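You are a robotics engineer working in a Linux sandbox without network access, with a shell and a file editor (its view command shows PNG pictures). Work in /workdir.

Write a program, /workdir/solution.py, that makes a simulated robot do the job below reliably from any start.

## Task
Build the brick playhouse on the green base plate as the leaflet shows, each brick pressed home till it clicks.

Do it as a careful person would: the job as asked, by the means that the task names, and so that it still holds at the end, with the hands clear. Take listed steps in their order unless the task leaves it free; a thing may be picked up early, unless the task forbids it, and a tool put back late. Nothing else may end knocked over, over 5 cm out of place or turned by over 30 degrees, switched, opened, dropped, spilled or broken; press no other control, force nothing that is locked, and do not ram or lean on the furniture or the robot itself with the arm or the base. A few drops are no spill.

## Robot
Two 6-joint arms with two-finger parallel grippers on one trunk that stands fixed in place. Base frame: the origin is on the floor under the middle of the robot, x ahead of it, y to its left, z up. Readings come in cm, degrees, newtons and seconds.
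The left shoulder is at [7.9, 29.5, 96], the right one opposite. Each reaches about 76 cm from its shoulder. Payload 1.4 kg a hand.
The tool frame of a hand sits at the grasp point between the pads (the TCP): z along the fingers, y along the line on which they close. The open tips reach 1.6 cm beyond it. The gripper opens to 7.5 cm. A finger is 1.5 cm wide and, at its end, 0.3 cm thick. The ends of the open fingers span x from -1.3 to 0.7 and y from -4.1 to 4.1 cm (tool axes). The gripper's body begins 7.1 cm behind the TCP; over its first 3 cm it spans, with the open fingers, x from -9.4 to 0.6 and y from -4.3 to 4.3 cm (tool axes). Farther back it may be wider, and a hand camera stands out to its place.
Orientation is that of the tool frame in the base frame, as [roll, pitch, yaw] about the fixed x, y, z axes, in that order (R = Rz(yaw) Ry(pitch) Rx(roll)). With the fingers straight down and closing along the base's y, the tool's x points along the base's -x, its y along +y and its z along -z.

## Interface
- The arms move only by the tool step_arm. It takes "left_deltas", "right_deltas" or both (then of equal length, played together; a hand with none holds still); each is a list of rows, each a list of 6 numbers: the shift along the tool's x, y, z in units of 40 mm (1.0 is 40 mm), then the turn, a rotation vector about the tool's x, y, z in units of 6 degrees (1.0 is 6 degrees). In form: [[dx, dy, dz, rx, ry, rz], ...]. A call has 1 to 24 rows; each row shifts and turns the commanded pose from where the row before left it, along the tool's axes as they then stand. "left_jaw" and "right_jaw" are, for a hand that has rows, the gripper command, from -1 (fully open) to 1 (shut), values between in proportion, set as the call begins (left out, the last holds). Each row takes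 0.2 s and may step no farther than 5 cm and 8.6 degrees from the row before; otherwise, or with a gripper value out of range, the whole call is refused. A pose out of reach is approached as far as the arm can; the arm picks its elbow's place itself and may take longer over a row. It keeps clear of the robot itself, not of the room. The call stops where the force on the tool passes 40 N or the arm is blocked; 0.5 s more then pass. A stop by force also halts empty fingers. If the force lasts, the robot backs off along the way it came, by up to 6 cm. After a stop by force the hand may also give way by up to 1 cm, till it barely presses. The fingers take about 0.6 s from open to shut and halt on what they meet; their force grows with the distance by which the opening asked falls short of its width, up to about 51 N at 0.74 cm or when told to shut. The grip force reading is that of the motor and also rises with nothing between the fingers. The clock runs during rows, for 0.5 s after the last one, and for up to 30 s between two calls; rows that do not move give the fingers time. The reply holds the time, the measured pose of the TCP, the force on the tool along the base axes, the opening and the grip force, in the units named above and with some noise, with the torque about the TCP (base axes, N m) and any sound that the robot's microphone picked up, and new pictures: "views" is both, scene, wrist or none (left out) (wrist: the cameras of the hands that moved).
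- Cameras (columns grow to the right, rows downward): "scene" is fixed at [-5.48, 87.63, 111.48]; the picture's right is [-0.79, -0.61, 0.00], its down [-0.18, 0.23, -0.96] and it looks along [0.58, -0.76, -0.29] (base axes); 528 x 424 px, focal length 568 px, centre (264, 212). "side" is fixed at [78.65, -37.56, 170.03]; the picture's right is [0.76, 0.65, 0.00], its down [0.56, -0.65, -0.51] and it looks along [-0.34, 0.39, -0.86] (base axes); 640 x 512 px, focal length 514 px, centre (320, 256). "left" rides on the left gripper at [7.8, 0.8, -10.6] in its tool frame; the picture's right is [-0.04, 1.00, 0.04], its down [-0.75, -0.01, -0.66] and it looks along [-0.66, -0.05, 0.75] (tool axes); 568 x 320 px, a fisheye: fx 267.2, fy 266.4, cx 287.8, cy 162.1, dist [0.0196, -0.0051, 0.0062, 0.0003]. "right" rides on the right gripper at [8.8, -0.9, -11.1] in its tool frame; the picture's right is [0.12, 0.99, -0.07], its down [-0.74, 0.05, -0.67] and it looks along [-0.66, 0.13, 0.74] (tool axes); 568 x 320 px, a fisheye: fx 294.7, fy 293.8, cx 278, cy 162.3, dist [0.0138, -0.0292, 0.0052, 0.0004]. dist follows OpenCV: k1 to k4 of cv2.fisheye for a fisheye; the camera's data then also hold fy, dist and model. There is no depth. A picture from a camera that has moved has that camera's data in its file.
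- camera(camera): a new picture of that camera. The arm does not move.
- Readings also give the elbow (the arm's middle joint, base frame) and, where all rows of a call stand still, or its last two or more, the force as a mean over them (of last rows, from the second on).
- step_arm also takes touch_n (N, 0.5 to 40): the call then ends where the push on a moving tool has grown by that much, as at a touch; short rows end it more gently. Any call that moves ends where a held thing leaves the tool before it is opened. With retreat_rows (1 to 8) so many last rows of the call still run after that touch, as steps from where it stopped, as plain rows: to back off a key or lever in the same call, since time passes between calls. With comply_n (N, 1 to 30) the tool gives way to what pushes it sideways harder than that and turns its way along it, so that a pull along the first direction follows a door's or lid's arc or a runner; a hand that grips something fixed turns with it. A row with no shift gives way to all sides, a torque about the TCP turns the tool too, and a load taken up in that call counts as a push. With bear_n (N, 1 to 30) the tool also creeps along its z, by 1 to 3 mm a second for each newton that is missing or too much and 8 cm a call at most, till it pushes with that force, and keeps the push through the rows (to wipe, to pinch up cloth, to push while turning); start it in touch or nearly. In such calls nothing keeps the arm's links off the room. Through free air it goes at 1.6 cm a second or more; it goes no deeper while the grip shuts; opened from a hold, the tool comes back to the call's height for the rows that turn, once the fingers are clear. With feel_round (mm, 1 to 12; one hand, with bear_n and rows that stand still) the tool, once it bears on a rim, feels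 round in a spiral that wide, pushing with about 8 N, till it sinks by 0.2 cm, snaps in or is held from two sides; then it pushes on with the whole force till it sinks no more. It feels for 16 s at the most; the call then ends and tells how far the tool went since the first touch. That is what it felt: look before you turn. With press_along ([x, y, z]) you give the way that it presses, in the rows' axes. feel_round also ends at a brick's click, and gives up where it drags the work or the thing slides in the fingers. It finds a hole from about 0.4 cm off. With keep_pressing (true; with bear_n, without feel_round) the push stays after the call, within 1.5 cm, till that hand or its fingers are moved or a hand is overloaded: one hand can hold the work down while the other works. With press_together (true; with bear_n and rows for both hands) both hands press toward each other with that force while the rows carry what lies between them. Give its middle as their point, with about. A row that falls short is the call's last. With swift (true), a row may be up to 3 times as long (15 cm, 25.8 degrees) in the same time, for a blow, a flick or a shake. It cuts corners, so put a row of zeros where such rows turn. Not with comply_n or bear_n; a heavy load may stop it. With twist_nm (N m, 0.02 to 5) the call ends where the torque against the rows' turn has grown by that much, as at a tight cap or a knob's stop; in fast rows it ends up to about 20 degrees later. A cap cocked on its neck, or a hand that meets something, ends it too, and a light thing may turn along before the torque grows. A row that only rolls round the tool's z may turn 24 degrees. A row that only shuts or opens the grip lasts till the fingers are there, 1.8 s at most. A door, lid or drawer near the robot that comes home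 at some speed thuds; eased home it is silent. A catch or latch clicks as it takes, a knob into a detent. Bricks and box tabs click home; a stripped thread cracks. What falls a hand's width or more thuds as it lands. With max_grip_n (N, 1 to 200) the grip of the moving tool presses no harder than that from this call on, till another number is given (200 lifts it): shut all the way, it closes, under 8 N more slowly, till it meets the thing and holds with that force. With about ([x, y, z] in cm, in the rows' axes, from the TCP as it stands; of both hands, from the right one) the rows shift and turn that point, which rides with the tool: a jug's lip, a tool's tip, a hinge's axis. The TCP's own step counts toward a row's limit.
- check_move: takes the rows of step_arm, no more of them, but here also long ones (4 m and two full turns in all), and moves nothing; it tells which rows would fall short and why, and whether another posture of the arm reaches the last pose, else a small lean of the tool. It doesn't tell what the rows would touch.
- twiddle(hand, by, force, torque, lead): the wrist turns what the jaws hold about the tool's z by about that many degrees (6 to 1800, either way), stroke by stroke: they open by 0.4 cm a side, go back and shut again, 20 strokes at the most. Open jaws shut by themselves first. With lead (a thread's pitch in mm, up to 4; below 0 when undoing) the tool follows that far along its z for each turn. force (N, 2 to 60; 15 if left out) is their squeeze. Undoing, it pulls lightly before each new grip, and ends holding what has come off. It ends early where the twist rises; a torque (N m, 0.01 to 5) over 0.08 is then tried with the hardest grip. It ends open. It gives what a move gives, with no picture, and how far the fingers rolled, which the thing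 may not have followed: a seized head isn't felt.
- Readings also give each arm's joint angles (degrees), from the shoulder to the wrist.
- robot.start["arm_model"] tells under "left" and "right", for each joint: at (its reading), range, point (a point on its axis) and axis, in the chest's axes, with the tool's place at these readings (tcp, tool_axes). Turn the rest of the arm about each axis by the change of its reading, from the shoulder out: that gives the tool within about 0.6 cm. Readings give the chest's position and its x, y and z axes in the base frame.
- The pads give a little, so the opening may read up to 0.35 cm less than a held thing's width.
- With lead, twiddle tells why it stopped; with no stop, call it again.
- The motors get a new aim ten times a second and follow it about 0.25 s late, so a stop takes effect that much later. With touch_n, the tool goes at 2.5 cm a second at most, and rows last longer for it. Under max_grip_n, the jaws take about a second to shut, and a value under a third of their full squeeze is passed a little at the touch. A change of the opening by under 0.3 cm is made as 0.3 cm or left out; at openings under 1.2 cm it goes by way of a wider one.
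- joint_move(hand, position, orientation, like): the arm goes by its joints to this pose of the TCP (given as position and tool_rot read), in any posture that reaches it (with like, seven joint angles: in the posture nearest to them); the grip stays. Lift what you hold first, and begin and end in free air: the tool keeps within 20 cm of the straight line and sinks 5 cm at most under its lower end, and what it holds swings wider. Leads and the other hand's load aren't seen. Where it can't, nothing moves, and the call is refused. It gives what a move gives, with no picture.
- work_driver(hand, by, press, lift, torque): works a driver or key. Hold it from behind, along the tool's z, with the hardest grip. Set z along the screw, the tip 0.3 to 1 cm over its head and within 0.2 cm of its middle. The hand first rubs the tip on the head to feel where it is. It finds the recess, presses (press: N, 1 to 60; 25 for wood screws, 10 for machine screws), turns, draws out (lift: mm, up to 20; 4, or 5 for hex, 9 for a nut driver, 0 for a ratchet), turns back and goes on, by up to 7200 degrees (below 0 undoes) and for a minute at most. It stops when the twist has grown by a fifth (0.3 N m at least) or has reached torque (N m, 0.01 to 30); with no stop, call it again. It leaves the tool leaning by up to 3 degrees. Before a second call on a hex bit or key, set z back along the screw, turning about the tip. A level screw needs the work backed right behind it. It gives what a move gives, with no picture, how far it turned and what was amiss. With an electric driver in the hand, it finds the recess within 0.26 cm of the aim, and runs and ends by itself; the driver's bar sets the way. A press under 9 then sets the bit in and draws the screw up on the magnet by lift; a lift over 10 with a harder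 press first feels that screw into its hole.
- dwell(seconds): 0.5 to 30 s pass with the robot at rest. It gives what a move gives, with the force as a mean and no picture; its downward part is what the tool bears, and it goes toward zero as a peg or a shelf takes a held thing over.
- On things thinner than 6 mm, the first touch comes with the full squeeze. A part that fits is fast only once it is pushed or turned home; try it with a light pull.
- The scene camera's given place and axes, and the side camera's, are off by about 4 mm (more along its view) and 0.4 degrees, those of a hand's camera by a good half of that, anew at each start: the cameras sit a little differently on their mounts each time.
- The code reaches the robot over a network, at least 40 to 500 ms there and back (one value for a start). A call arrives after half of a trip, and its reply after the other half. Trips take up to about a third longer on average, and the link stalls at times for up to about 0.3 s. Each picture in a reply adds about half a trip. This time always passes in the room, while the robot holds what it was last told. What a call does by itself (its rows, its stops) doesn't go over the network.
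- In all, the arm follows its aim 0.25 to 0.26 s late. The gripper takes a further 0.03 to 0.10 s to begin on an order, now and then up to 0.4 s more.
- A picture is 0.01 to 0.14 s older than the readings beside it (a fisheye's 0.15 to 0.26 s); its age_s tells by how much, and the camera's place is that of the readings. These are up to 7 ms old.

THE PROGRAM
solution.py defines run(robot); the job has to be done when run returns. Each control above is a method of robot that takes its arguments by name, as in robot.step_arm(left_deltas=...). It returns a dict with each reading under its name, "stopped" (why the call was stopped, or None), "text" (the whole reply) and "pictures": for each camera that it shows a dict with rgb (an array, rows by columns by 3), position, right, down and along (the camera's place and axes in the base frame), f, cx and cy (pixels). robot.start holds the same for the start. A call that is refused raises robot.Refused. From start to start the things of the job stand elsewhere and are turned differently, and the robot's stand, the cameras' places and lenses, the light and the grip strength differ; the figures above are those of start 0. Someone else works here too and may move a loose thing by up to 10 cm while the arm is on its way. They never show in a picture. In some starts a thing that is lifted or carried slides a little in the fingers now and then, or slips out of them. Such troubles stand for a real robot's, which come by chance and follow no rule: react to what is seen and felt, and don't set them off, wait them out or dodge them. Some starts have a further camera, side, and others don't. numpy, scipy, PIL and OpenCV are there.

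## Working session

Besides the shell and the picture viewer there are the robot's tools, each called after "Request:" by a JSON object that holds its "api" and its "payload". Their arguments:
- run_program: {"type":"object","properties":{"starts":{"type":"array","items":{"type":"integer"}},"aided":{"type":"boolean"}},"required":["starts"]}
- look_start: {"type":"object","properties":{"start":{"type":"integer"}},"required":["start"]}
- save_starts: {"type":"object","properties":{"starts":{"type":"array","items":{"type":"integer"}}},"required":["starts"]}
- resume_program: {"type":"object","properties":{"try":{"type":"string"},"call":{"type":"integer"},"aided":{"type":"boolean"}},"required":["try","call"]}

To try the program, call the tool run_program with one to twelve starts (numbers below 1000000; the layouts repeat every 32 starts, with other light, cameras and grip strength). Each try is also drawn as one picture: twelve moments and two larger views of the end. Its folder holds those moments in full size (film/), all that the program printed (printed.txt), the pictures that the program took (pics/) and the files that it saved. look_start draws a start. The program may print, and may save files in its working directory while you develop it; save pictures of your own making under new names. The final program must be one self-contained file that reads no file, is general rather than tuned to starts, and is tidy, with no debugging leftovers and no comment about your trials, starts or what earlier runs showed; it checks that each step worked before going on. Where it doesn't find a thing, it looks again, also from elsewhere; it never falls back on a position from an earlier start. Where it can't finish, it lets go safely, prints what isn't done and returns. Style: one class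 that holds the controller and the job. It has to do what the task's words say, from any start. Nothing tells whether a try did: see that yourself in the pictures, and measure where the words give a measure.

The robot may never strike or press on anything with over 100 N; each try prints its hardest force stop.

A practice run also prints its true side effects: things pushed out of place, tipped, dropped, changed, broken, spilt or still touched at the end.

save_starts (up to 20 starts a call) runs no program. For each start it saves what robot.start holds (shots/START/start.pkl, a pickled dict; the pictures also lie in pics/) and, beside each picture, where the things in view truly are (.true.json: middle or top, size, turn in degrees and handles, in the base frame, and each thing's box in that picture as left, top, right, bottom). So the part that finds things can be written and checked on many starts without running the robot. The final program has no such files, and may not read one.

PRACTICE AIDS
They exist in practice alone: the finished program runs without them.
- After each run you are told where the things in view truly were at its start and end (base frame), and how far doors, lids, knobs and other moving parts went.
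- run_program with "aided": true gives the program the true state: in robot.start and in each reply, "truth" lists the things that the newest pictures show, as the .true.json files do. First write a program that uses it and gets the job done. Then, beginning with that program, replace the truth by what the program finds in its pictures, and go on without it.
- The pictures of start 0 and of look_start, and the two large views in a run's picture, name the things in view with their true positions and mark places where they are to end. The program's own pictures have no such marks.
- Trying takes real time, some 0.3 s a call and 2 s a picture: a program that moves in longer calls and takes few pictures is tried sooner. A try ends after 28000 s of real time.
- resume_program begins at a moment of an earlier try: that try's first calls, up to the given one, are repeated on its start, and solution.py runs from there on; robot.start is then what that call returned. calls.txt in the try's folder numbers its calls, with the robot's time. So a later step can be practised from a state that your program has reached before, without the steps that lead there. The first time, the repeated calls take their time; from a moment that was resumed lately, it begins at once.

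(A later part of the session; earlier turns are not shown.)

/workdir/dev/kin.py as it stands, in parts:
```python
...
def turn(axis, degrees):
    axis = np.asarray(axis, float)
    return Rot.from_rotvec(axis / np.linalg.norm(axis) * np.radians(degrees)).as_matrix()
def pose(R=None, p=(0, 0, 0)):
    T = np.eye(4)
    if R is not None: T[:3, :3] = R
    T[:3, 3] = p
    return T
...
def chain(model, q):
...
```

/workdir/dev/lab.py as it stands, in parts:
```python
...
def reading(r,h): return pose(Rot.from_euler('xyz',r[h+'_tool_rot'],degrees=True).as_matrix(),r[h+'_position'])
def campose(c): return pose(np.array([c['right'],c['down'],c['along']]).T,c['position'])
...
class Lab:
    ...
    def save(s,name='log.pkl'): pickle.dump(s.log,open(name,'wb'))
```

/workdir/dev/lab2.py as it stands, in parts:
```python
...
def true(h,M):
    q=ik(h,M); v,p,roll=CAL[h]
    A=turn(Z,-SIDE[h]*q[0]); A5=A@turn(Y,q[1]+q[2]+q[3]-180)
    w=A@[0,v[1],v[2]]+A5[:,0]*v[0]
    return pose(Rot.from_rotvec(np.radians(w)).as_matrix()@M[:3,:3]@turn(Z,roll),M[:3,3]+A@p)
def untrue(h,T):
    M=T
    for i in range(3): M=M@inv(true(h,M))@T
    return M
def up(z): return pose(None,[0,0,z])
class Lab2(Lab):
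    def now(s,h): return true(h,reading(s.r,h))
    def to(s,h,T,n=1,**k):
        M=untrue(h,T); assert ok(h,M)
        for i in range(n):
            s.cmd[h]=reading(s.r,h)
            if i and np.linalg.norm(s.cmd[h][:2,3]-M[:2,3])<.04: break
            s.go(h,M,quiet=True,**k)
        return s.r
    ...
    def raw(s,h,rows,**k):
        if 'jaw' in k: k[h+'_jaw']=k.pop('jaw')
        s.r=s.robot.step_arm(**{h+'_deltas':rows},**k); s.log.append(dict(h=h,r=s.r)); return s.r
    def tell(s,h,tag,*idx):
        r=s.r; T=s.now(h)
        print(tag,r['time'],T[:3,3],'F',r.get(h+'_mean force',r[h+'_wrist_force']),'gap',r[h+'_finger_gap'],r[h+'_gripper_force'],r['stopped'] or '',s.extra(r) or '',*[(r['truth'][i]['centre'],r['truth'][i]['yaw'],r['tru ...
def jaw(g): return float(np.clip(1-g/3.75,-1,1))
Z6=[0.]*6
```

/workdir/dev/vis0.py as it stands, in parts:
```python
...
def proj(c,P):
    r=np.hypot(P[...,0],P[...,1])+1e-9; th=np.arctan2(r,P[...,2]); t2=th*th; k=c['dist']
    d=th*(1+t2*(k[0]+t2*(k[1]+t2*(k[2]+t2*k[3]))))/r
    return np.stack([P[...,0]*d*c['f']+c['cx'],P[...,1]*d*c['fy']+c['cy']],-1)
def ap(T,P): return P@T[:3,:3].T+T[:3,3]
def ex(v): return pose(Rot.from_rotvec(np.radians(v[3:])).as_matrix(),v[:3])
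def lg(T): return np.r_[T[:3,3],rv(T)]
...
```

View /workdir/v/a.png

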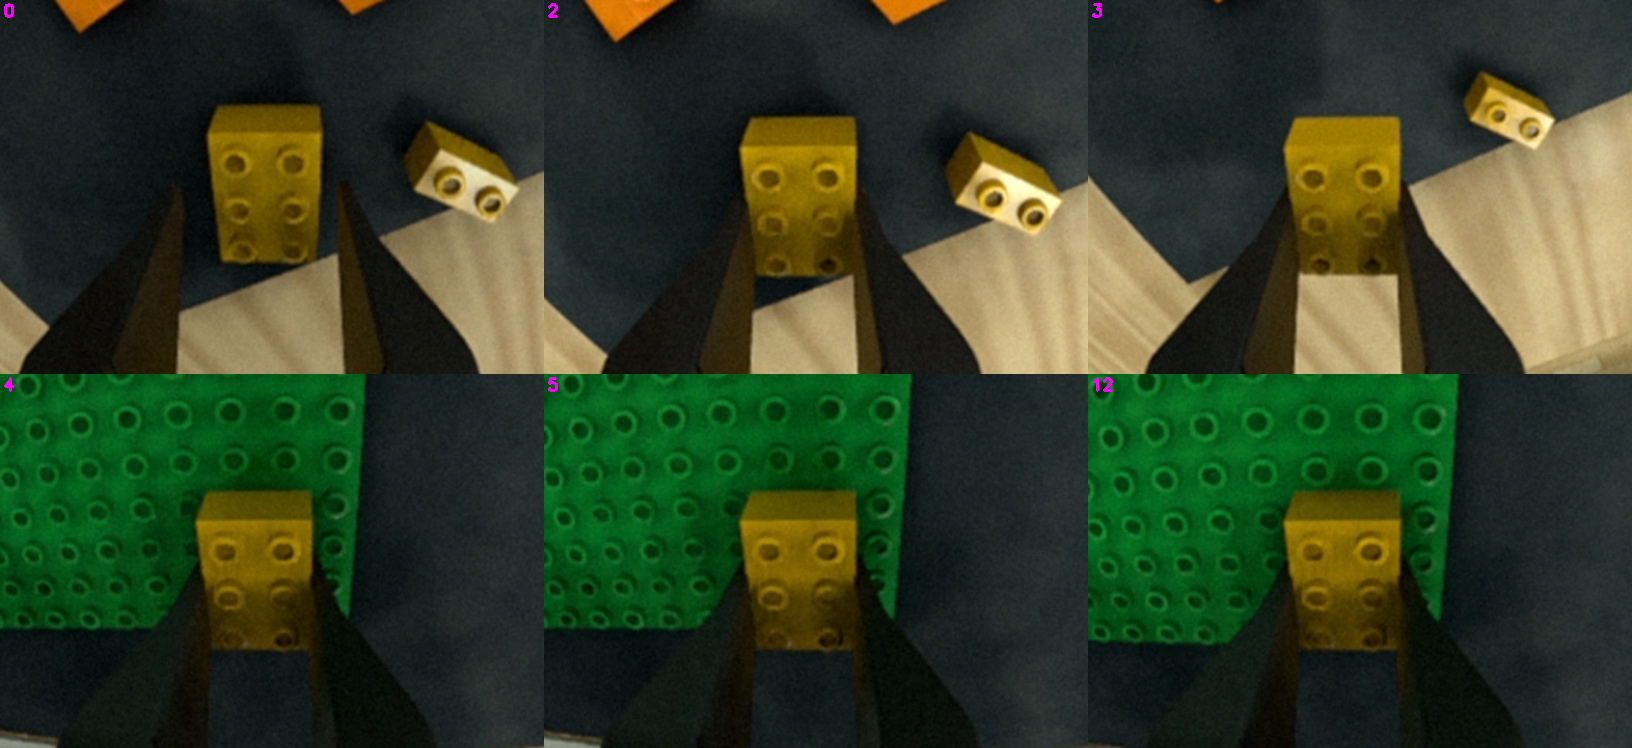

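```bash
cd /workdir
cat runs/008_start5/calls.txt | head -12 | tr '\n' ';'
cat > solution.py <<'E'
import sys; sys.path.insert(0,'/workdir/dev')
from lab2 import *
def run(robot):
    L=Lab2(robot); h='left'; z0=74.2
    G=pose(DOWN,[0,0,.7+1.6])
    P=pose(turn(Z,-90),[42.1,5.0,z0]); D=P@pose(turn(Z,90),[-4.8,2.4,.64])
    D=pose(None,[0,.08,0])@D
    for off,w,k in (((.2,0),(0,0,0),{}),((.35,0),(0,0,0),{}),((0,.2),(0,0,0),{}),((0,-.35),(0,0,0),{}),((0,0),(0,0,5),{}),((0,0),(0,5,0),{}),((0,0),(5,0,0),{}),((.6,.5),(0,0,0),dict(bear_n=30)),((.3,.2),(0,0,0),dict(feel_round=5,bear_n=28))):
        E=pose(None,[*off,0])@D@ex([0,0,0,*w])
        L.to(h,up(1.6)@E@G,step=1); L.to(h,up(.8)@E@G,n=3,step=1); print(off,w); L.tell(h,'  over',1)
        L.raw(h,[Z6]*12,**{'bear_n':12,**k}); L.tell(h,'  bear',1,0)
    L.save()
E
```

```text
1 2.5 s step_arm;2 5.9 s step_arm;3 7.8 s step_arm;4 9.1 s step_arm;5 11.1 s step_arm;6 12.8 s step_arm;7 16.1 s step_arm;8 18.1 s step_arm;9 19.4 s step_arm;10 20.9 s step_arm;11 21.4 s camera;12 23.1 s step_arm;
```

Request:
{"api": "resume_program", "payload": {"try": "008_start5", "call": 8, "aided": true}}

```text
start 5: the program ran to its end; ended at 94 s after 43 calls; force stops 0; side effects: playhouse is still touched; picture: runs/009_start5/film.png
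truly, at the start (base frame, cm): green base plate middle [42.1, 5.0, 74.7], turned -90.0 degrees; yellow two-by-three brick middle [45.8, 40.3, 75.4], turned -121.0 degrees; yellow two-by-three brick middle [30.4, -4.9, 75.4], turned 169.0 degrees; yellow one-by-two brick middle [40.2, 42.9, 75.4], turned -54.0 degrees; grey two-by-two building tile middle [50.1, -22.4, 74.5], turned -177.0 degrees; blue one-by-two brick middle [30.0, 38.8, 75.4], turned 171.0 degrees; blue one-by-two brick middle [32.2, 8.4, 75.4], turned 154.0 degrees; yellow one-by-six brick middle [30.1, -36.1, 75.4], turned 7.0 degrees; red round brick middle [26.6, -25.5, 75.4], turned 116.0 degrees; yellow one-by-six brick middle [31.0, -13.8, 75.4], turned 82.0 degrees; white one-by-two window frame middle [30.9, 31.3, 76.3], turned 91.0 degrees; white one-by-two window frame middle [45.4, -10.0, 76.3], turned 35.0 degrees; white three-by-six building plate middle [35.0, 22.5, 74.7], turned 82.0 degrees; yellow two-by-three brick middle [38.6, -47.4, 74.5], turned 88.0 degrees; orange two-by-three sloped brick middle [26.8, -11.5, 75.4], turned 171.0 degrees; orange two-by-three sloped brick middle [44.5, -36.1, 75.4], turned -54.0 degrees
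truly, at the end (base frame, cm): green base plate middle [43.0, 5.5, 74.8], turned -90.0 degrees; yellow two-by-three brick middle [45.4, 10.3, 76.1], turned -180.0 degrees; yellow two-by-three brick middle [30.4, -4.9, 75.4], turned 169.0 degrees; yellow one-by-two brick middle [40.2, 42.9, 75.4], turned -54.0 degrees; grey two-by-two building tile middle [50.1, -22.4, 74.5], turned -177.0 degrees; blue one-by-two brick middle [30.0, 38.8, 75.4], turned 171.0 degrees; blue one-by-two brick middle [32.2, 8.4, 75.4], turned 154.0 degrees; yellow one-by-six brick middle [30.0, -36.1, 75.4], turned 7.0 degrees; red round brick middle [26.5, -25.5, 75.4], turned 116.0 degrees; yellow one-by-six brick middle [31.0, -13.8, 75.4], turned 82.0 degrees; white one-by-two window frame middle [30.9, 31.3, 76.3], turned 91.0 degrees; white one-by-two window frame middle [45.4, -10.0, 76.3], turned 35.0 degrees; white three-by-six building plate middle [35.0, 22.5, 74.7], turned 82.0 degrees; yellow two-by-three brick middle [38.6, -47.4, 74.5], turned 88.0 degrees; orange two-by-three sloped brick middle [26.8, -11.5, 75.4], turned 171.0 degrees; orange two-by-three sloped brick middle [44.5, -36.1, 75.4], turned -54.0 degrees
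[44.7, 9.7, 76.9], -180.0, 1)
  bear 23.8 [44.82  9.78 77.45] F [1.22, -0.55, 8.48] gap 3.07 56.3   ([44.8, 9.7, 76.4], -180.0, 0) ([42.1, 5.0, 74.7], -90.0, 0)
(0.35, 0) (0, 0, 0)
  over 28.8 [44.84  9.97 77.6 ] F [-3.0, 1.6, 1.7] gap 3.07 57.1   ([44.9, 9.9, 76.5], -180.0, 1)
  bear 32.0 [44.93 10.08 77.45] F [-0.35, 0.38, 9.09] gap 3.07 56.0   ([44.9, 9.9, 76.5], 180.0, 1) ([42.1, 5.0, 74.7], -90.0, 0)
(0, 0.2) (0, 0, 0)
  over 36.9 [44.19 10.3  77.57] F [0.6, 0.1, 0.9] gap 3.07 56.5   ([44.3, 10.2, 76.5], -180.0, 1)
  bear 40.1 [44.22 10.26 77.43] F [1.88, -0.08, 10.11] gap 3.07 56.3   ([44.3, 10.3, 76.4], -180.0, 0) ([42.1, 5.0, 74.7], -90.0, 0)
(0, -0.35) (0, 0, 0)
  over 45.0 [44.46  9.58 77.45] F [-1.5, 1.8, 1.3] gap 3.07 56.8   ([44.5, 9.7, 76.3], -180.0, 1)
  bear 48.2 [44.42  9.55 77.35] F [-0.91, 2.0, 9.73] gap 3.07 56.3   ([44.5, 9.7, 76.3], -180.0, 1) ([42.1, 4.9, 74.7], -90.0, 0)
(0, 0) (0, 0, 5)
  over 53.1 [44.57  9.68 77.45] F [5.1, -3.5, -1.3] gap 3.07 56.8   ([44.7, 9.5, 76.3], -174.0, 1)
  bear 56.3 [44.61  9.63 77.28] F [2.41, -1.29, 9.2] gap 3.07 56.6   ([44.7, 9.5, 76.3], -174.0, 1) ([42.8, 4.4, 74.7], -84.0, 0)
(0, 0) (0, 5, 0)
  over 61.1 [44.5  10.04 77.43] F [1.6, -0.3, 0.8] gap 3.07 56.4   ([44.5, 10.0, 76.2], 180.0, 5)
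  bear 64.3 [44.51  9.95 77.25] F [3.67, -1.01, 8.84] gap 3.07 56.7   ([44.5, 10.0, 76.2], 180.0, 4) ([42.0, 5.2, 74.7], -90.0, 0)
(0, 0) (5, 0, 0)
  over 69.2 [44.26  9.78 77.37] F [-3.9, 3.4, 1.7] gap 3.07 56.7   ([44.3, 9.9, 76.2], -180.0, 6)
  bear 72.4 [44.3   9.82 77.25] F [2.91, -1.29, 8.86] gap 3.07 56.4   ([44.3, 9.9, 76.2], -180.0, 5) ([41.9, 5.2, 74.7], -90.0, 0)
(0.6, 0.5) (0, 0, 0)
  over 77.4 [45.44 10.51 77.49] F [0.4, -1.1, -2.3] gap 3.07 56.4   ([45.4, 10.4, 76.3], 180.0, 1)
  bear 80.5 [45.46 10.47 76.89] F [-3.26, 1.65, 12.93] gap 3.07 56.1   ([45.5, 10.4, 76.0], 180.0, 1) ([43.1, 5.6, 74.7], -90.0, 0)
(0.3, 0.2) (0, 0, 0)
  over 86.0 [45.16 10.1  77.13] F [4.3, 2.2, 7.5] gap 3.07 56.4   ([45.4, 10.3, 76.1], -180.0, 1)
  bear 94.1 [45.09 10.33 77.3 ] F [0.86, 2.54, 10.69] gap 3.07 56.3 stopped in row 12 (left hand): it sank and bears again, or is held from two sides; the commanded pose is now the measured one {'the left tool went since the first touch': [-0.16, 0.14, 0.12], 'heard': 'click, pop, click', 'stopped in row 12 (left hand)': 'it sank and bears again, or is held from two sides; the commanded pose is now the measured one'} ([45.2, 10.4, 76.2], -180.0, 0) ([42.8, 5.6, 74.9], -90.0, 0)
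```

```bash
cd /workdir && head -14 runs/009*/printed.txt
```

```text
(0.2, 0) (0, 0, 0)
  over 20.6 [44.72  9.85 78.07] F [-2.0, 1.3, 0.7] gap 3.07 57.2   ([44.7, 9.7, 76.9], -180.0, 1)
  bear 23.8 [44.82  9.78 77.45] F [1.22, -0.55, 8.48] gap 3.07 56.3   ([44.8, 9.7, 76.4], -180.0, 0) ([42.1, 5.0, 74.7], -90.0, 0)
(0.35, 0) (0, 0, 0)
  over 28.8 [44.84  9.97 77.6 ] F [-3.0, 1.6, 1.7] gap 3.07 57.1   ([44.9, 9.9, 76.5], -180.0, 1)
  bear 32.0 [44.93 10.08 77.45] F [-0.35, 0.38, 9.09] gap 3.07 56.0   ([44.9, 9.9, 76.5], 180.0, 1) ([42.1, 5.0, 74.7], -90.0, 0)
(0, 0.2) (0, 0, 0)
  over 36.9 [44.19 10.3  77.57] F [0.6, 0.1, 0.9] gap 3.07 56.5   ([44.3, 10.2, 76.5], -180.0, 1)
  bear 40.1 [44.22 10.26 77.43] F [1.88, -0.08, 10.11] gap 3.07 56.3   ([44.3, 10.3, 76.4], -180.0, 0) ([42.1, 5.0, 74.7], -90.0, 0)
(0, -0.35) (0, 0, 0)
  over 45.0 [44.46  9.58 77.45] F [-1.5, 1.8, 1.3] gap 3.07 56.8   ([44.5, 9.7, 76.3], -180.0, 1)
  bear 48.2 [44.42  9.55 77.35] F [-0.91, 2.0, 9.73] gap 3.07 56.3   ([44.5, 9.7, 76.3], -180.0, 1) ([42.1, 4.9, 74.7], -90.0, 0)
(0, 0) (0, 0, 5)
  over 53.1 [44.57  9.68 77.45] F [5.1, -3.5, -1.3] gap 3.07 56.8   ([44.7, 9.5, 76.3], -174.0, 1)
```

```bash
cd /workdir
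cat > solution.py <<'E'
import sys; sys.path.insert(0,'/workdir/dev')
from lab2 import *
def run(robot):
    L=Lab2(robot); h='left'; z0=74.2
    def tr(h,T,**k):
        M=untrue(h,T); assert ok(h,M),(h,T); return L.go(h,M,quiet=True,**k)
    def snap(c):
        r=robot.camera(camera=c); L.log.append(dict(h=c,r={**L.r,'pictures':r['pictures']},side=1))
    tr('right',pose(turn(Z,75)@turn(Y,-60)@DOWN,[36,-9,92]),jaw=-1)
    tr('left',pose(turn(Z,-15)@DOWN,[38,-1,86]),jaw=1,still=4); snap('right')
    tr('left',pose(turn(Z,-15)@DOWN,[39,2,86]),jaw=-1,still=4); snap('right')
    tr('left',pose(turn(Z,-15)@DOWN,[42,12,86]))
    tr('left',pose(turn(Z,-105)@DOWN,[42,12,86]))
    tr('left',pose(turn(Z,-105)@DOWN,[40,4,86]),still=3); snap('right')
    tr('left',pose(turn(Z,-105)@DOWN,[40,4,86]),jaw=1,still=4); snap('right')
    tr('right',pose(DOWN,[25,-35,92]))
    P=pose(turn(Z,0),[42.1,5.0,z0+.64]); G=pose(DOWN,[0,0,1.6])
    tr(h,up(3)@P@G); tr(h,up(.5)@P@G,step=.5)
    for d in (0,-.3,-.6,-.9,-1.2,-1.6,-2.0,-2.4,-1.6,-.9):
        tr(h,up(d)@P@G,step=.3,still=3); L.log[-1]['st']=1; L.tell(h,d)
    tr(h,up(2)@P@G); tr(h,up(2)@P@G,jaw=jaw(6.1))
    P=pose(None,[.8,0,0])@P
    tr(h,up(-.5)@P@G,step=.4,still=2); L.tell(h,'down',0)
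    tr(h,up(-.1)@P@G,still=2); L.tell(h,'ease',0)
    tr(h,up(-.1)@P@G,jaw=1,still=4,views='wrist'); L.tell(h,'shut',0)
    P=pose(turn(Z,25),[45,11,z0+.64])
    tr(h,up(0)@P@G,step=.5,views='wrist'); L.tell(h,'moved',0)
    tr(h,up(2)@P@G,step=.5,views='wrist'); L.tell(h,'lifted',0)
    tr(h,up(0)@P@G,step=.5); tr(h,up(0)@P@G,jaw=jaw(6.1),still=3); tr(h,up(8)@P@G); L.tell(h,'end',0)
    L.save()
E
```

```text
(no output)
```

Request:
{"api": "run_program", "payload": {"starts": [5], "aided": true}}

```text
start 5: the program ran to its end; ended at 66 s after 34 calls; force stops 0; side effects: none; picture: runs/010_start5/film.png
truly, at the start (base frame, cm): green base plate middle [42.1, 5.0, 74.7], turned -90.0 degrees; yellow two-by-three brick middle [45.8, 40.3, 75.4], turned -121.0 degrees; yellow two-by-three brick middle [30.4, -4.9, 75.4], turned 169.0 degrees; yellow one-by-two brick middle [40.2, 42.9, 75.4], turned -54.0 degrees; grey two-by-two building tile middle [50.1, -22.4, 74.5], turned -177.0 degrees; blue one-by-two brick middle [30.0, 38.8, 75.4], turned 171.0 degrees; blue one-by-two brick middle [32.2, 8.4, 75.4], turned 154.0 degrees; yellow one-by-six brick middle [30.1, -36.1, 75.4], turned 7.0 degrees; red round brick middle [26.6, -25.5, 75.4], turned 116.0 degrees; yellow one-by-six brick middle [31.0, -13.8, 75.4], turned 82.0 degrees; white one-by-two window frame middle [30.9, 31.3, 76.3], turned 91.0 degrees; white one-by-two window frame middle [45.4, -10.0, 76.3], turned 35.0 degrees; white three-by-six building plate middle [35.0, 22.5, 74.7], turned 82.0 degrees; yellow two-by-three brick middle [38.6, -47.4, 74.5], turned 88.0 degrees; orange two-by-three sloped brick middle [26.8, -11.5, 75.4], turned 171.0 degrees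; orange two-by-three sloped brick middle [44.5, -36.1, 75.4], turned -54.0 degrees
truly, at the end (base frame, cm): green base plate middle [44.4, 10.6, 74.7], turned -66.0 degrees; yellow two-by-three brick middle [45.9, 40.3, 75.4], turned -121.0 degrees; yellow two-by-three brick middle [30.4, -4.9, 75.4], turned 169.0 degrees; yellow one-by-two brick middle [40.2, 42.9, 75.4], turned -54.0 degrees; grey two-by-two building tile middle [50.1, -22.4, 74.5], turned -177.0 degrees; blue one-by-two brick middle [30.0, 38.8, 75.4], turned 171.0 degrees; blue one-by-two brick middle [32.2, 8.4, 75.4], turned 154.0 degrees; yellow one-by-six brick middle [30.1, -36.1, 75.4], turned 7.0 degrees; red round brick middle [26.6, -25.5, 75.4], turned 116.0 degrees; yellow one-by-six brick middle [31.0, -13.8, 75.4], turned 82.0 degrees; white one-by-two window frame middle [30.9, 31.3, 76.3], turned 91.0 degrees; white one-by-two window frame middle [45.4, -10.0, 76.3], turned 35.0 degrees; white three-by-six building plate middle [35.0, 22.5, 74.7], turned 82.0 degrees; yellow two-by-three brick middle [38.6, -47.4, 74.5], turned 88.0 degrees; orange two-by-three sloped brick middle [26.8, -11.5, 75.4], turned 171.0 degrees; orange two-by-three sloped brick middle [44.5, -36.1, 75.4], turned -54.0 degrees
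0 30.1 [42.2   4.92 76.7 ] F [-0.15, 0.0, 0.96] gap 0.0 43.6  
-0.3 31.7 [42.18  4.95 76.58] F [-0.03, -0.03, 1.38] gap 0.0 43.9  
-0.6 33.2 [42.24  4.95 76.52] F [-0.1, -0.06, 2.44] gap 0.0 43.4  
-0.9 35.0 [42.23  4.92 76.51] F [-0.65, 0.51, 2.16] gap 0.0 44.5  
-1.2 36.8 [42.24  4.91 76.5 ] F [0.59, -0.55, 3.28] gap 0.0 44.1  
-1.6 38.6 [42.27  4.92 76.48] F [-0.63, 0.11, 4.68] gap 0.0 44.0  
-2.0 40.4 [42.25  4.87 76.47] F [-0.04, 0.17, 6.85] gap 0.0 43.4  
-2.4 42.2 [42.27  4.86 76.45] F [-0.63, 0.54, 8.36] gap 0.0 43.9  
-1.6 44.2 [42.3   4.8  76.48] F [-1.63, 1.2, 4.34] gap 0.0 43.9  
-0.9 46.1 [42.31  4.81 76.51] F [1.01, -0.92, 2.0] gap 0.0 43.7  
down 51.7 [42.66  4.95 76.53] F [-5.45, 2.76, 2.29] gap 6.09 0.1   ([42.1, 4.9, 74.7], -90.0, 0)
ease 53.1 [42.75  4.91 76.62] F [-3.3, 1.67, 0.61] gap 6.09 0.1   ([42.1, 4.9, 74.7], -90.0, 0)
shut 55.0 [42.87  4.91 76.61] F [1.6, -1.63, 0.98] gap 5.63 56.7   ([42.2, 4.8, 74.7], -90.0, 0)
moved 58.8 [45.15 10.65 76.45] F [1.0, -0.2, -0.2] gap 5.63 57.1   ([44.6, 10.2, 74.8], -66.0, 0)
lifted 60.7 [44.73 10.99 77.91] F [1.2, -1.5, -1.3] gap 5.63 57.2   ([44.2, 10.5, 76.2], -66.0, 1)
end 66.2 [44.98 10.88 84.15] F [-2.8, 1.9, -2.8] gap 6.18 0.0   ([44.4, 10.6, 74.7], -66.0, 0)
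```

```bash
cd /workdir/dev && cat > fing.py <<'E'
from lab2 import *
L=pickle.load(open('../runs/010_start5/log.pkl','rb'))
outs=[]
for n,l in enumerate([l for l in L if 'side' in l]):
    c=l['r']['pictures']['right']; Mr=reading(l['r'],'right'); C=true('right',Mr)@inv(Mr)@campose(c); T=true('left',reading(l['r'],'left'))
    S=45; z,x=np.mgrid[-11*S:3*S,-11*S:9*S]/S
    P=np.stack([x,0*x-(0,3.75)[n],z],-1) if n<2 else np.stack([0*x,x,z],-1)
    uv=proj(c,ap(inv(C)@T,P)).astype('f4'); w=cv2.remap(c['rgb'][...,::-1].copy(),uv[...,0],uv[...,1],cv2.INTER_CUBIC)
    w=(255*(w/255)**.6).astype('u1')
    for i in range(20):
        for j in range(14): cv2.circle(w,(i*S,j*S),3 if (i==11 or j==11) else 1,(0,0,255),-1)
    outs.append(w)
cv2.imwrite('../v/a.png',np.vstack([np.hstack(outs[:2]),np.hstack(outs[2:])]))
st=pickle.load(open('../shots/5/start.pkl','rb'))
for l in L:
    if 'st' in l:
        r=l['r']; M=reading(r,'left'); q=ik('left',M); p,a,T=chain(st['arm_model']['left'],np.insert(q,2,0))
        F=np.array(r['left_mean force']); tau=np.cross(a,T[:3,3]-p)@F/100+a@r['left_moment']
        print(q-ik('left',l['cmd']),tau,F,r['left_moment'],rv(M@inv(l['cmd'])))
E
python3 fing.py
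```

```text
[ 0.02 -0.3  -0.09  0.06 -0.03 -0.21] [ 0.04 -0.35 -0.11  0.1  -0.   -0.  ] [-0.15  0.    0.96] [0.04, 0.01, 0.0] [-0.21 -0.26 -0.23]
[ 0.04 -0.52 -0.11  0.34  0.05 -0.2 ] [ 0.03 -0.56 -0.25  0.08 -0.04 -0.01] [-0.03 -0.03  1.38] [0.0, 0.02, -0.01] [-0.11 -0.27 -0.23]
[-0.04 -0.69 -0.35  0.7  -0.03 -0.17] [ 0.07 -1.   -0.44  0.13 -0.03 -0.02] [-0.1  -0.06  2.44] [0.04, -0.01, -0.02] [-0.21 -0.26 -0.13]
[ 0.02 -1.07 -0.34  0.98  0.02 -0.21] [-0.05 -0.71 -0.11  0.33  0.    0.01] [-0.65  0.51  2.16] [0.05, 0.02, 0.03] [-0.21 -0.36 -0.23]
[ 0.03 -1.33 -0.52  1.43  0.02 -0.21] [ 0.03 -1.51 -0.87 -0.03 -0.09  0.04] [ 0.59 -0.55  3.28] [0.01, 0.02, 0.02] [-0.21 -0.36 -0.23]
[-0.01 -1.7  -0.73  2.    0.02 -0.14] [ 0.1  -1.8  -0.65  0.4  -0.07  0.01] [-0.63  0.11  4.68] [0.08, 0.02, 0.02] [-0.21 -0.36 -0.13]
[ 0.   -2.2  -0.69  2.36 -0.15 -0.23] [-0.07 -2.81 -1.24  0.37 -0.09  0.01] [-0.04  0.17  6.85] [0.05, 0.03, 0.02] [-0.41 -0.36 -0.23]
[-0.03 -2.63 -0.78  2.83 -0.24 -0.27] [-0.06 -3.29 -1.27  0.63 -0.13 -0.01] [-0.63  0.54  8.36] [0.06, 0.06, 0.02] [-0.51 -0.36 -0.23]
[-0.02 -1.68 -0.77  1.82 -0.32 -0.26] [-0.02 -1.44 -0.18  0.67 -0.06 -0.05] [-1.63  1.2   4.34] [0.01, 0.0, 0.0] [-0.61 -0.35 -0.23]
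[-0.02 -1.06 -0.37  0.72 -0.27 -0.25] [ 0.1  -1.1  -0.83 -0.24 -0.07  0.02] [ 1.01 -0.92  2.  ] [0.01, 0.0, -0.02] [-0.61 -0.45 -0.23]
```

View /workdir/v/a.png

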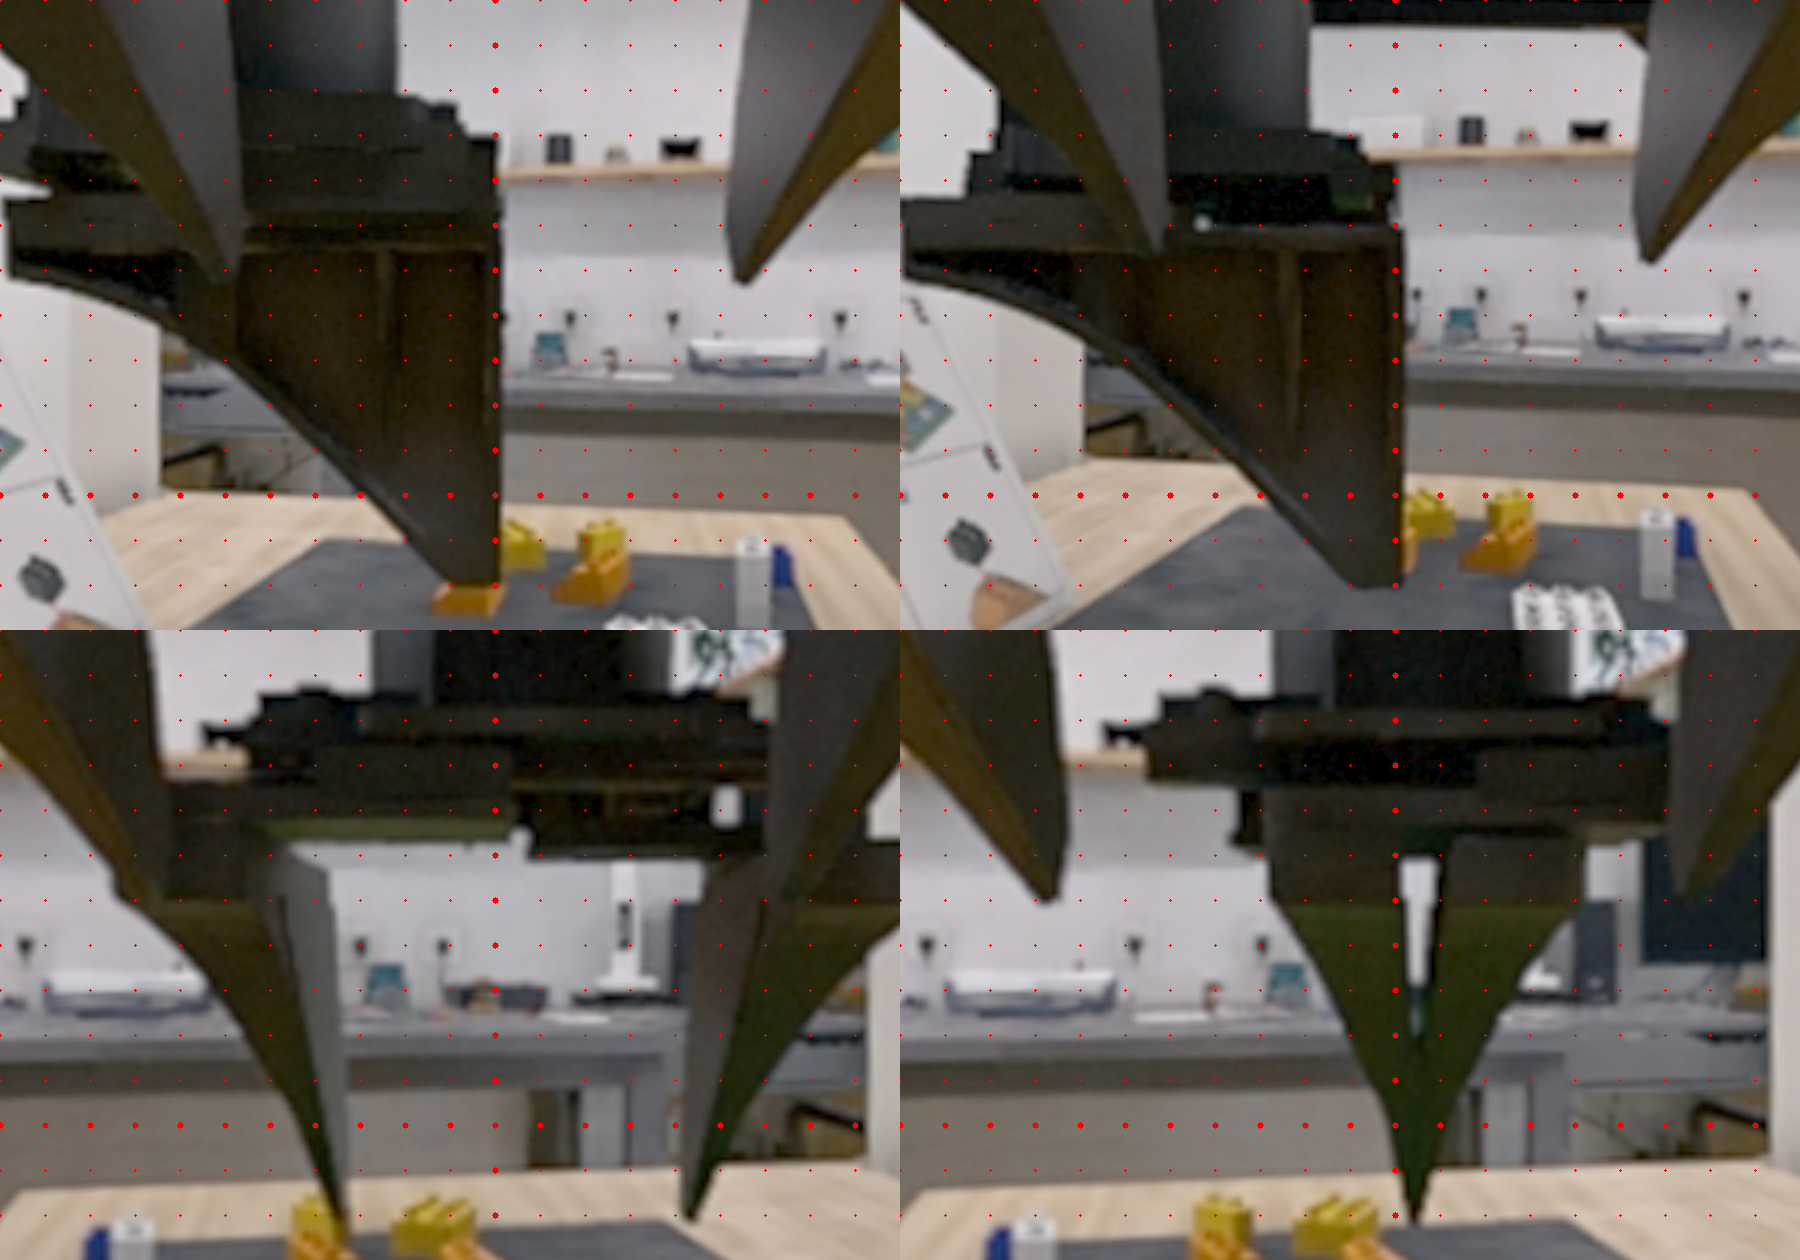

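```bash
cd /workdir
mkdir -p dev/src && cat > dev/src/a_geom.py <<'E'
"""Builds the brick playhouse of the leaflet on the green base plate.

Lengths are in cm, angles in degrees, forces in newtons; poses are 4 x 4 matrices.
"""
import itertools
from types import SimpleNamespace as Record

import cv2
import numpy as np
from scipy import ndimage
from scipy.optimize import least_squares
from scipy.spatial import ConvexHull
from scipy.spatial.transform import Rotation

X, Y, Z = np.eye(3)


# ---------------------------------------------------------------- poses

def shift(x, y=None, z=None):
    """The pose(s) that only shift, by a vector or by three numbers."""
    offset = np.asarray(x if y is None else (x, y, z), float)
    pose = np.tile(np.eye(4), offset.shape[:-1] + (1, 1))
    pose[..., :3, 3] = offset
    return pose


def turn(axis, degrees=1.0):
    """The pose(s) that only turn, by the rotation vector axis * degrees."""
    vector = np.radians(np.asarray(axis, float) * np.asarray(degrees, float)[..., None])
    pose = shift(np.zeros_like(vector))
    matrix = Rotation.from_rotvec(vector.reshape(-1, 3)).as_matrix()
    pose[..., :3, :3] = matrix.reshape(vector.shape + (3,))
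    return pose


def up(height):
    return shift(np.multiply.outer(height, Z))


def inv(pose):
    return np.linalg.inv(pose)


def nudge(step):
    """The pose of six numbers: a shift and a rotation vector."""
    step = np.asarray(step, float)
    return shift(step[..., :3]) @ turn(step[..., 3:])


def step_of(pose):
    """The inverse of nudge."""
    vector = Rotation.from_matrix(pose[..., :3, :3]).as_rotvec(degrees=True)
    return np.concatenate([pose[..., :3, 3], vector], axis=-1)


def apply(pose, points):
    return points @ np.swapaxes(pose[..., :3, :3], -1, -2) + pose[..., None, :3, 3]


def norm(vectors):
    return np.linalg.norm(vectors, axis=-1)


def unit(vectors):
    return vectors / np.maximum(norm(vectors), 1e-9)[..., None]


def heading(vector):
    return np.degrees(np.arctan2(vector[..., 1], vector[..., 0]))


def lean(pose):
    """The angle between a pose's z and the vertical."""
    return np.degrees(np.arccos(np.clip(pose[..., 2, 2], -1, 1)))


def grid(*axes):
    return np.array(list(itertools.product(*axes)), float).reshape(-1, len(axes))


# ---------------------------------------------------------------- the arms

SIDE = {'left': 1, 'right': -1}
OTHER = {'left': 'right', 'right': 'left'}
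SHOULDER = {hand: np.array([6.0, 30.0 * side, 96.0]) for hand, side in SIDE.items()}
SHOULDER_OUT, UPPER_ARM, FOREARM, WRIST_DROP = 2.0, 26.4, (24.5, 0.0, 6.0), 7.4
WRIST_TO_TOOL = np.array([4.4, 0.0, 16.63])
JOINT_LOW = np.array([-140, -60, 30, -84, 8, -114])
JOINT_HIGH = np.array([140, 110, 168, 84, 172, 114])
JOINT_SPRING = np.array([80.0, 80.0, 80.0, 10.0, 10.0, 10.0])      # N m per radian
FINGERS_DOWN = turn(Y, 180)
TIP, FULL_GAP = 1.6, 7.5


def tool_pose(hand, joints):
    """Forward kinematics."""
    side, q = SIDE[hand], np.moveaxis(np.asarray(joints, float), -1, 0)
    return (shift(SHOULDER[hand]) @ turn(Z, -side * q[0]) @ shift(SHOULDER_OUT, 0, 0)
            @ turn(Y, q[1]) @ up(UPPER_ARM) @ turn(Y, q[2] - 90) @ shift(FOREARM)
            @ turn(Y, q[3] - 90) @ up(-WRIST_DROP) @ turn(X, side * (q[4] - 90))
            @ turn(Z, side * q[5]) @ FINGERS_DOWN @ shift(WRIST_TO_TOOL))


def joints_for(hand, pose):
    """Inverse kinematics with the elbow up; a pose beyond reach gives a stretched arm."""
    side = SIDE[hand]
    wrist = pose[..., :3, 3] - pose[..., :3, :3] @ WRIST_TO_TOOL - SHOULDER[hand]
    swing = heading(wrist)
    m = turn(Z, -swing) @ pose @ FINGERS_DOWN
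    pitch = np.arctan2(m[..., 0, 2], m[..., 2, 2])
    out = norm(wrist[..., :2]) - SHOULDER_OUT + WRIST_DROP * np.sin(pitch)
    rise = wrist[..., 2] + WRIST_DROP * np.cos(pitch)
    fore = norm(FOREARM)
    bend = np.arccos(np.clip((out ** 2 + rise ** 2 - UPPER_ARM ** 2 - fore ** 2)
                             / (2 * UPPER_ARM * fore), -1, 1))
    shoulder = np.arctan2(out, rise) - np.arctan2(fore * np.sin(bend), UPPER_ARM + fore * np.cos(bend))
    elbow = bend + np.arctan2(FOREARM[2], FOREARM[0])
    return np.degrees(np.stack([
        -side * np.radians(swing), shoulder, elbow, pitch - shoulder - elbow + np.pi,
        np.pi / 2 - side * np.arcsin(np.clip(m[..., 1, 2], -1, 1)),
        side * np.arctan2(m[..., 1, 0], m[..., 1, 1])], axis=-1))


def slack(hand, pose):
    """How far the nearest joint is from its end at a pose; below zero it is out of reach."""
    joints = joints_for(hand, pose)
    return np.minimum(joints - JOINT_LOW, JOINT_HIGH - joints).min(axis=-1)


def pushing_aim(hand, pose, point, force):
    """The aim at which the joints' springs, held at pose, push with force at a point of the tool."""
    joints = joints_for(hand, pose)
    places = apply(tool_pose(hand, joints + 0.01 * np.eye(7, 6)), point[None])[:, 0]
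    levers = (places[:6] - places[6]) / np.radians(0.01) / 100
    return tool_pose(hand, joints + np.degrees(levers @ force / JOINT_SPRING))
E
cat > dev/lab3.py <<'E'
import sys; sys.path.insert(0,'/workdir/dev/src')
from lab2 import *
import a_geom as g
class Lab3(Lab2):
    def aim(s,h,M,**k): return s.go(h,M,quiet=True,**k)
    def servo(s,h,T,tol=.04,n=6):
        M=untrue(h,T)
        for i in range(n):
            N=reading(s.r,h); d=M[:3,3]-N[:3,3]
            if np.linalg.norm(d[:2])<tol and abs(d[2])<.12: break
            A=s.cmd[h].copy(); A[:3,3]+=d; A[:3,:3]=M[:3,:3]
            s.aim(h,A,step=.5,still=0)
        return i
E
cat > solution.py <<'E'
import sys; sys.path.insert(0,'/workdir/dev')
from lab3 import *
def run(robot):
    L=Lab3(robot); h='left'; z0=74.2
    G=pose(DOWN,[0,0,.7+1.6]); pt=np.array([0,0,2.3])
    def rel():
        t=L.r['truth']; P=pose(turn(Z,t[0]['yaw']),t[0]['centre'][:2]+[z0]); D=P@pose(turn(Z,90),[-4.8,2.4,.64])
        return D,(np.array(t[1]['centre'])-D[:3,3]-[0,0,1.17]).round(1)
    rng=np.random.default_rng(1)
    for r,wig in [(r,w) for w in ((3,0),(3,1.5),(3,2.5),(1.5,1.5)) for r in (.1,.2,.3,.4)]:
        a=rng.uniform(0,6.28); D=rel()[0]
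        E=pose(None,[r*np.cos(a),r*np.sin(a)+.08,0])@D
        L.aim(h,untrue(h,up(1.8)@E@G),step=1); L.aim(h,untrue(h,up(.65)@E@G),step=.5); n=L.servo(h,up(.65)@E@G)
        o=rel()[1]; p0=L.now(h)[:3,3]; A0=L.cmd[h]; M=up(-.25)@A0
        L.aim(h,g.pushing_aim(h,M,pt,np.array([0,0,-wig[0]])),step=.3); p1=L.now(h)[:3,3]; o1=rel()[1]
        if wig[1]:
            A=L.cmd[h]; rows=[]
            for i in range(24):
                f=wig[1]*min(1,(i+1)/10,(23-i)/8); B=g.pushing_aim(h,M,pt,np.array([f*np.cos(i*.9),f*np.sin(i*.9),-wig[0]]))
                rows.append([float(x) for x in lg(inv(A)@B)/[4,4,4,6,6,6]]); A=B
            L.raw(h,rows); L.cmd[h]=A
        p2=L.now(h)[:3,3]; o2=rel()[1]
        L.aim(h,g.pushing_aim(h,M,pt,np.array([0,0,-9])),step=.5,still=2)
        print(r,wig,n,'over',o,'touch',p1-p0,'wig',p2-p0,o2,'9N',L.now(h)[:3,3]-p0,rel()[1],'z %.2f'%L.now(h)[2,3],L.r['left_mean force'][2],L.r.get('heard',''))
        L.aim(h,A0,step=1)
E
```

```text
(no output)
```

Request:
{"api": "resume_program", "payload": {"try": "008_start5", "call": 8, "aided": true}}

```text
start 5: the program ran to its end; ended at 283 s after 159 calls; force stops 0; side effects: playhouse is still touched; picture: runs/011_start5/film.png
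truly, at the start (base frame, cm): green base plate middle [42.1, 5.0, 74.7], turned -90.0 degrees; yellow two-by-three brick middle [45.8, 40.3, 75.4], turned -121.0 degrees; yellow two-by-three brick middle [30.4, -4.9, 75.4], turned 169.0 degrees; yellow one-by-two brick middle [40.2, 42.9, 75.4], turned -54.0 degrees; grey two-by-two building tile middle [50.1, -22.4, 74.5], turned -177.0 degrees; blue one-by-two brick middle [30.0, 38.8, 75.4], turned 171.0 degrees; blue one-by-two brick middle [32.2, 8.4, 75.4], turned 154.0 degrees; yellow one-by-six brick middle [30.1, -36.1, 75.4], turned 7.0 degrees; red round brick middle [26.6, -25.5, 75.4], turned 116.0 degrees; yellow one-by-six brick middle [31.0, -13.8, 75.4], turned 82.0 degrees; white one-by-two window frame middle [30.9, 31.3, 76.3], turned 91.0 degrees; white one-by-two window frame middle [45.4, -10.0, 76.3], turned 35.0 degrees; white three-by-six building plate middle [35.0, 22.5, 74.7], turned 82.0 degrees; yellow two-by-three brick middle [38.6, -47.4, 74.5], turned 88.0 degrees; orange two-by-three sloped brick middle [26.8, -11.5, 75.4], turned 171.0 degrees; orange two-by-three sloped brick middle [44.5, -36.1, 75.4], turned -54.0 degrees
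truly, at the end (base frame, cm): green base plate middle [40.5, 6.4, 74.8], turned -90.0 degrees; yellow two-by-three brick middle [42.9, 11.2, 76.4], turned 180.0 degrees; yellow two-by-three brick middle [30.4, -4.9, 75.4], turned 169.0 degrees; yellow one-by-two brick middle [40.2, 42.9, 75.4], turned -54.0 degrees; grey two-by-two building tile middle [50.1, -22.4, 74.5], turned -177.0 degrees; blue one-by-two brick middle [30.0, 38.8, 75.4], turned 171.0 degrees; blue one-by-two brick middle [32.1, 8.4, 75.4], turned 155.0 degrees; yellow one-by-six brick middle [30.0, -36.1, 75.4], turned 7.0 degrees; red round brick middle [26.6, -25.5, 75.4], turned 116.0 degrees; yellow one-by-six brick middle [31.0, -13.8, 75.4], turned 82.0 degrees; white one-by-two window frame middle [30.9, 31.3, 76.3], turned 91.0 degrees; white one-by-two window frame middle [45.4, -10.0, 76.3], turned 35.0 degrees; white three-by-six building plate middle [35.0, 22.5, 74.7], turned 82.0 degrees; yellow two-by-three brick middle [38.6, -47.4, 74.5], turned 88.0 degrees; orange two-by-three sloped brick middle [26.8, -11.5, 75.4], turned 171.0 degrees; orange two-by-three sloped brick middle [44.5, -36.1, 75.4], turned -54.0 degrees
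0.1 (3, 0) 3 over [-0.1  0.   0.7] touch [ 0.01 -0.03 -0.41] wig [ 0.01 -0.03 -0.41] [-0.1  0.   0.4] 9N [ 0.06  0.01 -0.53] [0.  0.  0.3] z 77.34 7.97 
0.2 (3, 0) 4 over [ 0.  -0.   0.7] touch [ 0.11  0.08 -0.34] wig [ 0.11  0.08 -0.34] [-0.1 -0.1  0.3] 9N [ 0.11  0.07 -0.42] [-0.1  0.   0.3] z 77.36 7.92 
0.3 (3, 0) 5 over [0.  0.  0.4] touch [ 0.15  0.02 -0.13] wig [ 0.15  0.02 -0.13] [ 0.  -0.   0.3] 9N [ 0.15  0.05 -0.2 ] [ 0.  -0.   0.3] z 77.34 7.64 
0.4 (3, 0) 5 over [ 0.  -0.   0.6] touch [ 0.01  0.17 -0.33] wig [ 0.01  0.17 -0.33] [ 0.  -0.   0.3] 9N [ 0.03  0.15 -0.43] [ 0.  -0.   0.3] z 77.32 8.67 
0.1 (3, 1.5) 3 over [0.  0.  0.5] touch [-0.06  0.07 -0.29] wig [-0.02  0.01 -0.27] [ 0.  -0.1  0.3] 9N [ 0.03 -0.   -0.35] [0.  0.  0.3] z 77.33 8.61 
0.2 (3, 1.5) 2 over [ 0.  -0.   0.6] touch [ 0.08  0.02 -0.29] wig [ 0.12 -0.05 -0.28] [ 0.  -0.   0.3] 9N [ 0.13  0.04 -0.39] [ 0.  -0.   0.3] z 77.33 8.75 
0.3 (3, 1.5) 5 over [-0.1  0.   0.8] touch [ 0.01  0.06 -0.55] wig [ 0.02 -0.07 -0.51] [0.  0.  0.3] 9N [ 0.04  0.   -0.62] [0.  0.  0.3] z 77.37 6.95 
0.4 (3, 1.5) 5 over [0.  0.  0.6] touch [-0.14  0.04 -0.26] wig [-0.06  0.09 -0.28] [0.  0.  0.3] 9N [-0.05  0.12 -0.39] [0.  0.  0.3] z 77.33 8.15 
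0.1 (3, 2.5) 3 over [0.  0.  0.6] touch [ 0.11 -0.02 -0.3 ] wig [ 0.19  0.2  -0.31] [0.  0.  0.3] 9N [ 0.14  0.05 -0.36] [0.  0.  0.3] z 77.35 8.07 
0.2 (3, 2.5) 5 over [0.1 0.  0.7] touch [ 0.03  0.05 -0.46] wig [-0.05  0.04 -0.4 ] [0.  0.  0.3] 9N [-0.03  0.05 -0.51] [0.  0.  0.3] z 77.34 7.96 
0.3 (3, 2.5) 3 over [0.  0.  0.6] touch [ 0.06 -0.03 -0.32] wig [ 0.1  -0.15 -0.34] [ 0.  -0.   0.3] 9N [ 0.16 -0.09 -0.42] [ 0.  -0.   0.3] z 77.36 8.27 
0.4 (3, 2.5) 3 over [0.  0.  0.6] touch [ 0.06  0.02 -0.3 ] wig [-0.21 -0.12 -0.26] [0.  0.  0.3] 9N [-0.23 -0.11 -0.36] [0.  0.  0.3] z 77.35 9.05 
0.1 (1.5, 1.5) 5 over [ 0.  -0.   0.9] touch [-0.12  0.07 -0.44] wig [-0.04  0.02 -0.49] [-0.3 -0.2  0.4] 9N [-0.01  0.07 -0.56] [-0.3 -0.2  0.4] z 77.50 8.08 
0.2 (1.5, 1.5) 2 over [ 0.1 -0.1  0.6] touch [ 0.08  0.02 -0.18] wig [-0.02 -0.   -0.26] [ 0.  -0.   0.4] 9N [-0.03  0.01 -0.38] [ 0.  -0.   0.3] z 77.35 8.87 
0.3 (1.5, 1.5) 5 over [ 0.  -0.   0.4] touch [ 0.07 -0.   -0.13] wig [-0.17 -0.05 -0.1 ] [0.  0.  0.4] 9N [-0.14  0.01 -0.23] [0.  0.  0.3] z 77.35 7.67 
0.4 (1.5, 1.5) 2 over [0.  0.  0.6] touch [ 0.08 -0.03 -0.27] wig [ 0.03 -0.08 -0.27] [ 0.  -0.   0.3] 9N [ 0.04 -0.04 -0.38] [ 0.  -0.   0.3] z 77.34 8.5
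```

```bash
cd /workdir && head -7 runs/011*/printed.txt
```

```text
0.1 (3, 0) 3 over [-0.1  0.   0.7] touch [ 0.01 -0.03 -0.41] wig [ 0.01 -0.03 -0.41] [-0.1  0.   0.4] 9N [ 0.06  0.01 -0.53] [0.  0.  0.3] z 77.34 7.97 
0.2 (3, 0) 4 over [ 0.  -0.   0.7] touch [ 0.11  0.08 -0.34] wig [ 0.11  0.08 -0.34] [-0.1 -0.1  0.3] 9N [ 0.11  0.07 -0.42] [-0.1  0.   0.3] z 77.36 7.92 
0.3 (3, 0) 5 over [0.  0.  0.4] touch [ 0.15  0.02 -0.13] wig [ 0.15  0.02 -0.13] [ 0.  -0.   0.3] 9N [ 0.15  0.05 -0.2 ] [ 0.  -0.   0.3] z 77.34 7.64 
0.4 (3, 0) 5 over [ 0.  -0.   0.6] touch [ 0.01  0.17 -0.33] wig [ 0.01  0.17 -0.33] [ 0.  -0.   0.3] 9N [ 0.03  0.15 -0.43] [ 0.  -0.   0.3] z 77.32 8.67 
0.1 (3, 1.5) 3 over [0.  0.  0.5] touch [-0.06  0.07 -0.29] wig [-0.02  0.01 -0.27] [ 0.  -0.1  0.3] 9N [ 0.03 -0.   -0.35] [0.  0.  0.3] z 77.33 8.61 
0.2 (3, 1.5) 2 over [ 0.  -0.   0.6] touch [ 0.08  0.02 -0.29] wig [ 0.12 -0.05 -0.28] [ 0.  -0.   0.3] 9N [ 0.13  0.04 -0.39] [ 0.  -0.   0.3] z 77.33 8.75 
0.3 (3, 1.5) 5 over [-0.1  0.   0.8] touch [ 0.01  0.06 -0.55] wig [ 0.02 -0.07 -0.51] [0.  0.  0.3] 9N [ 0.04  0.   -0.62] [0.  0.  0.3] z 77.37 6.95 
```

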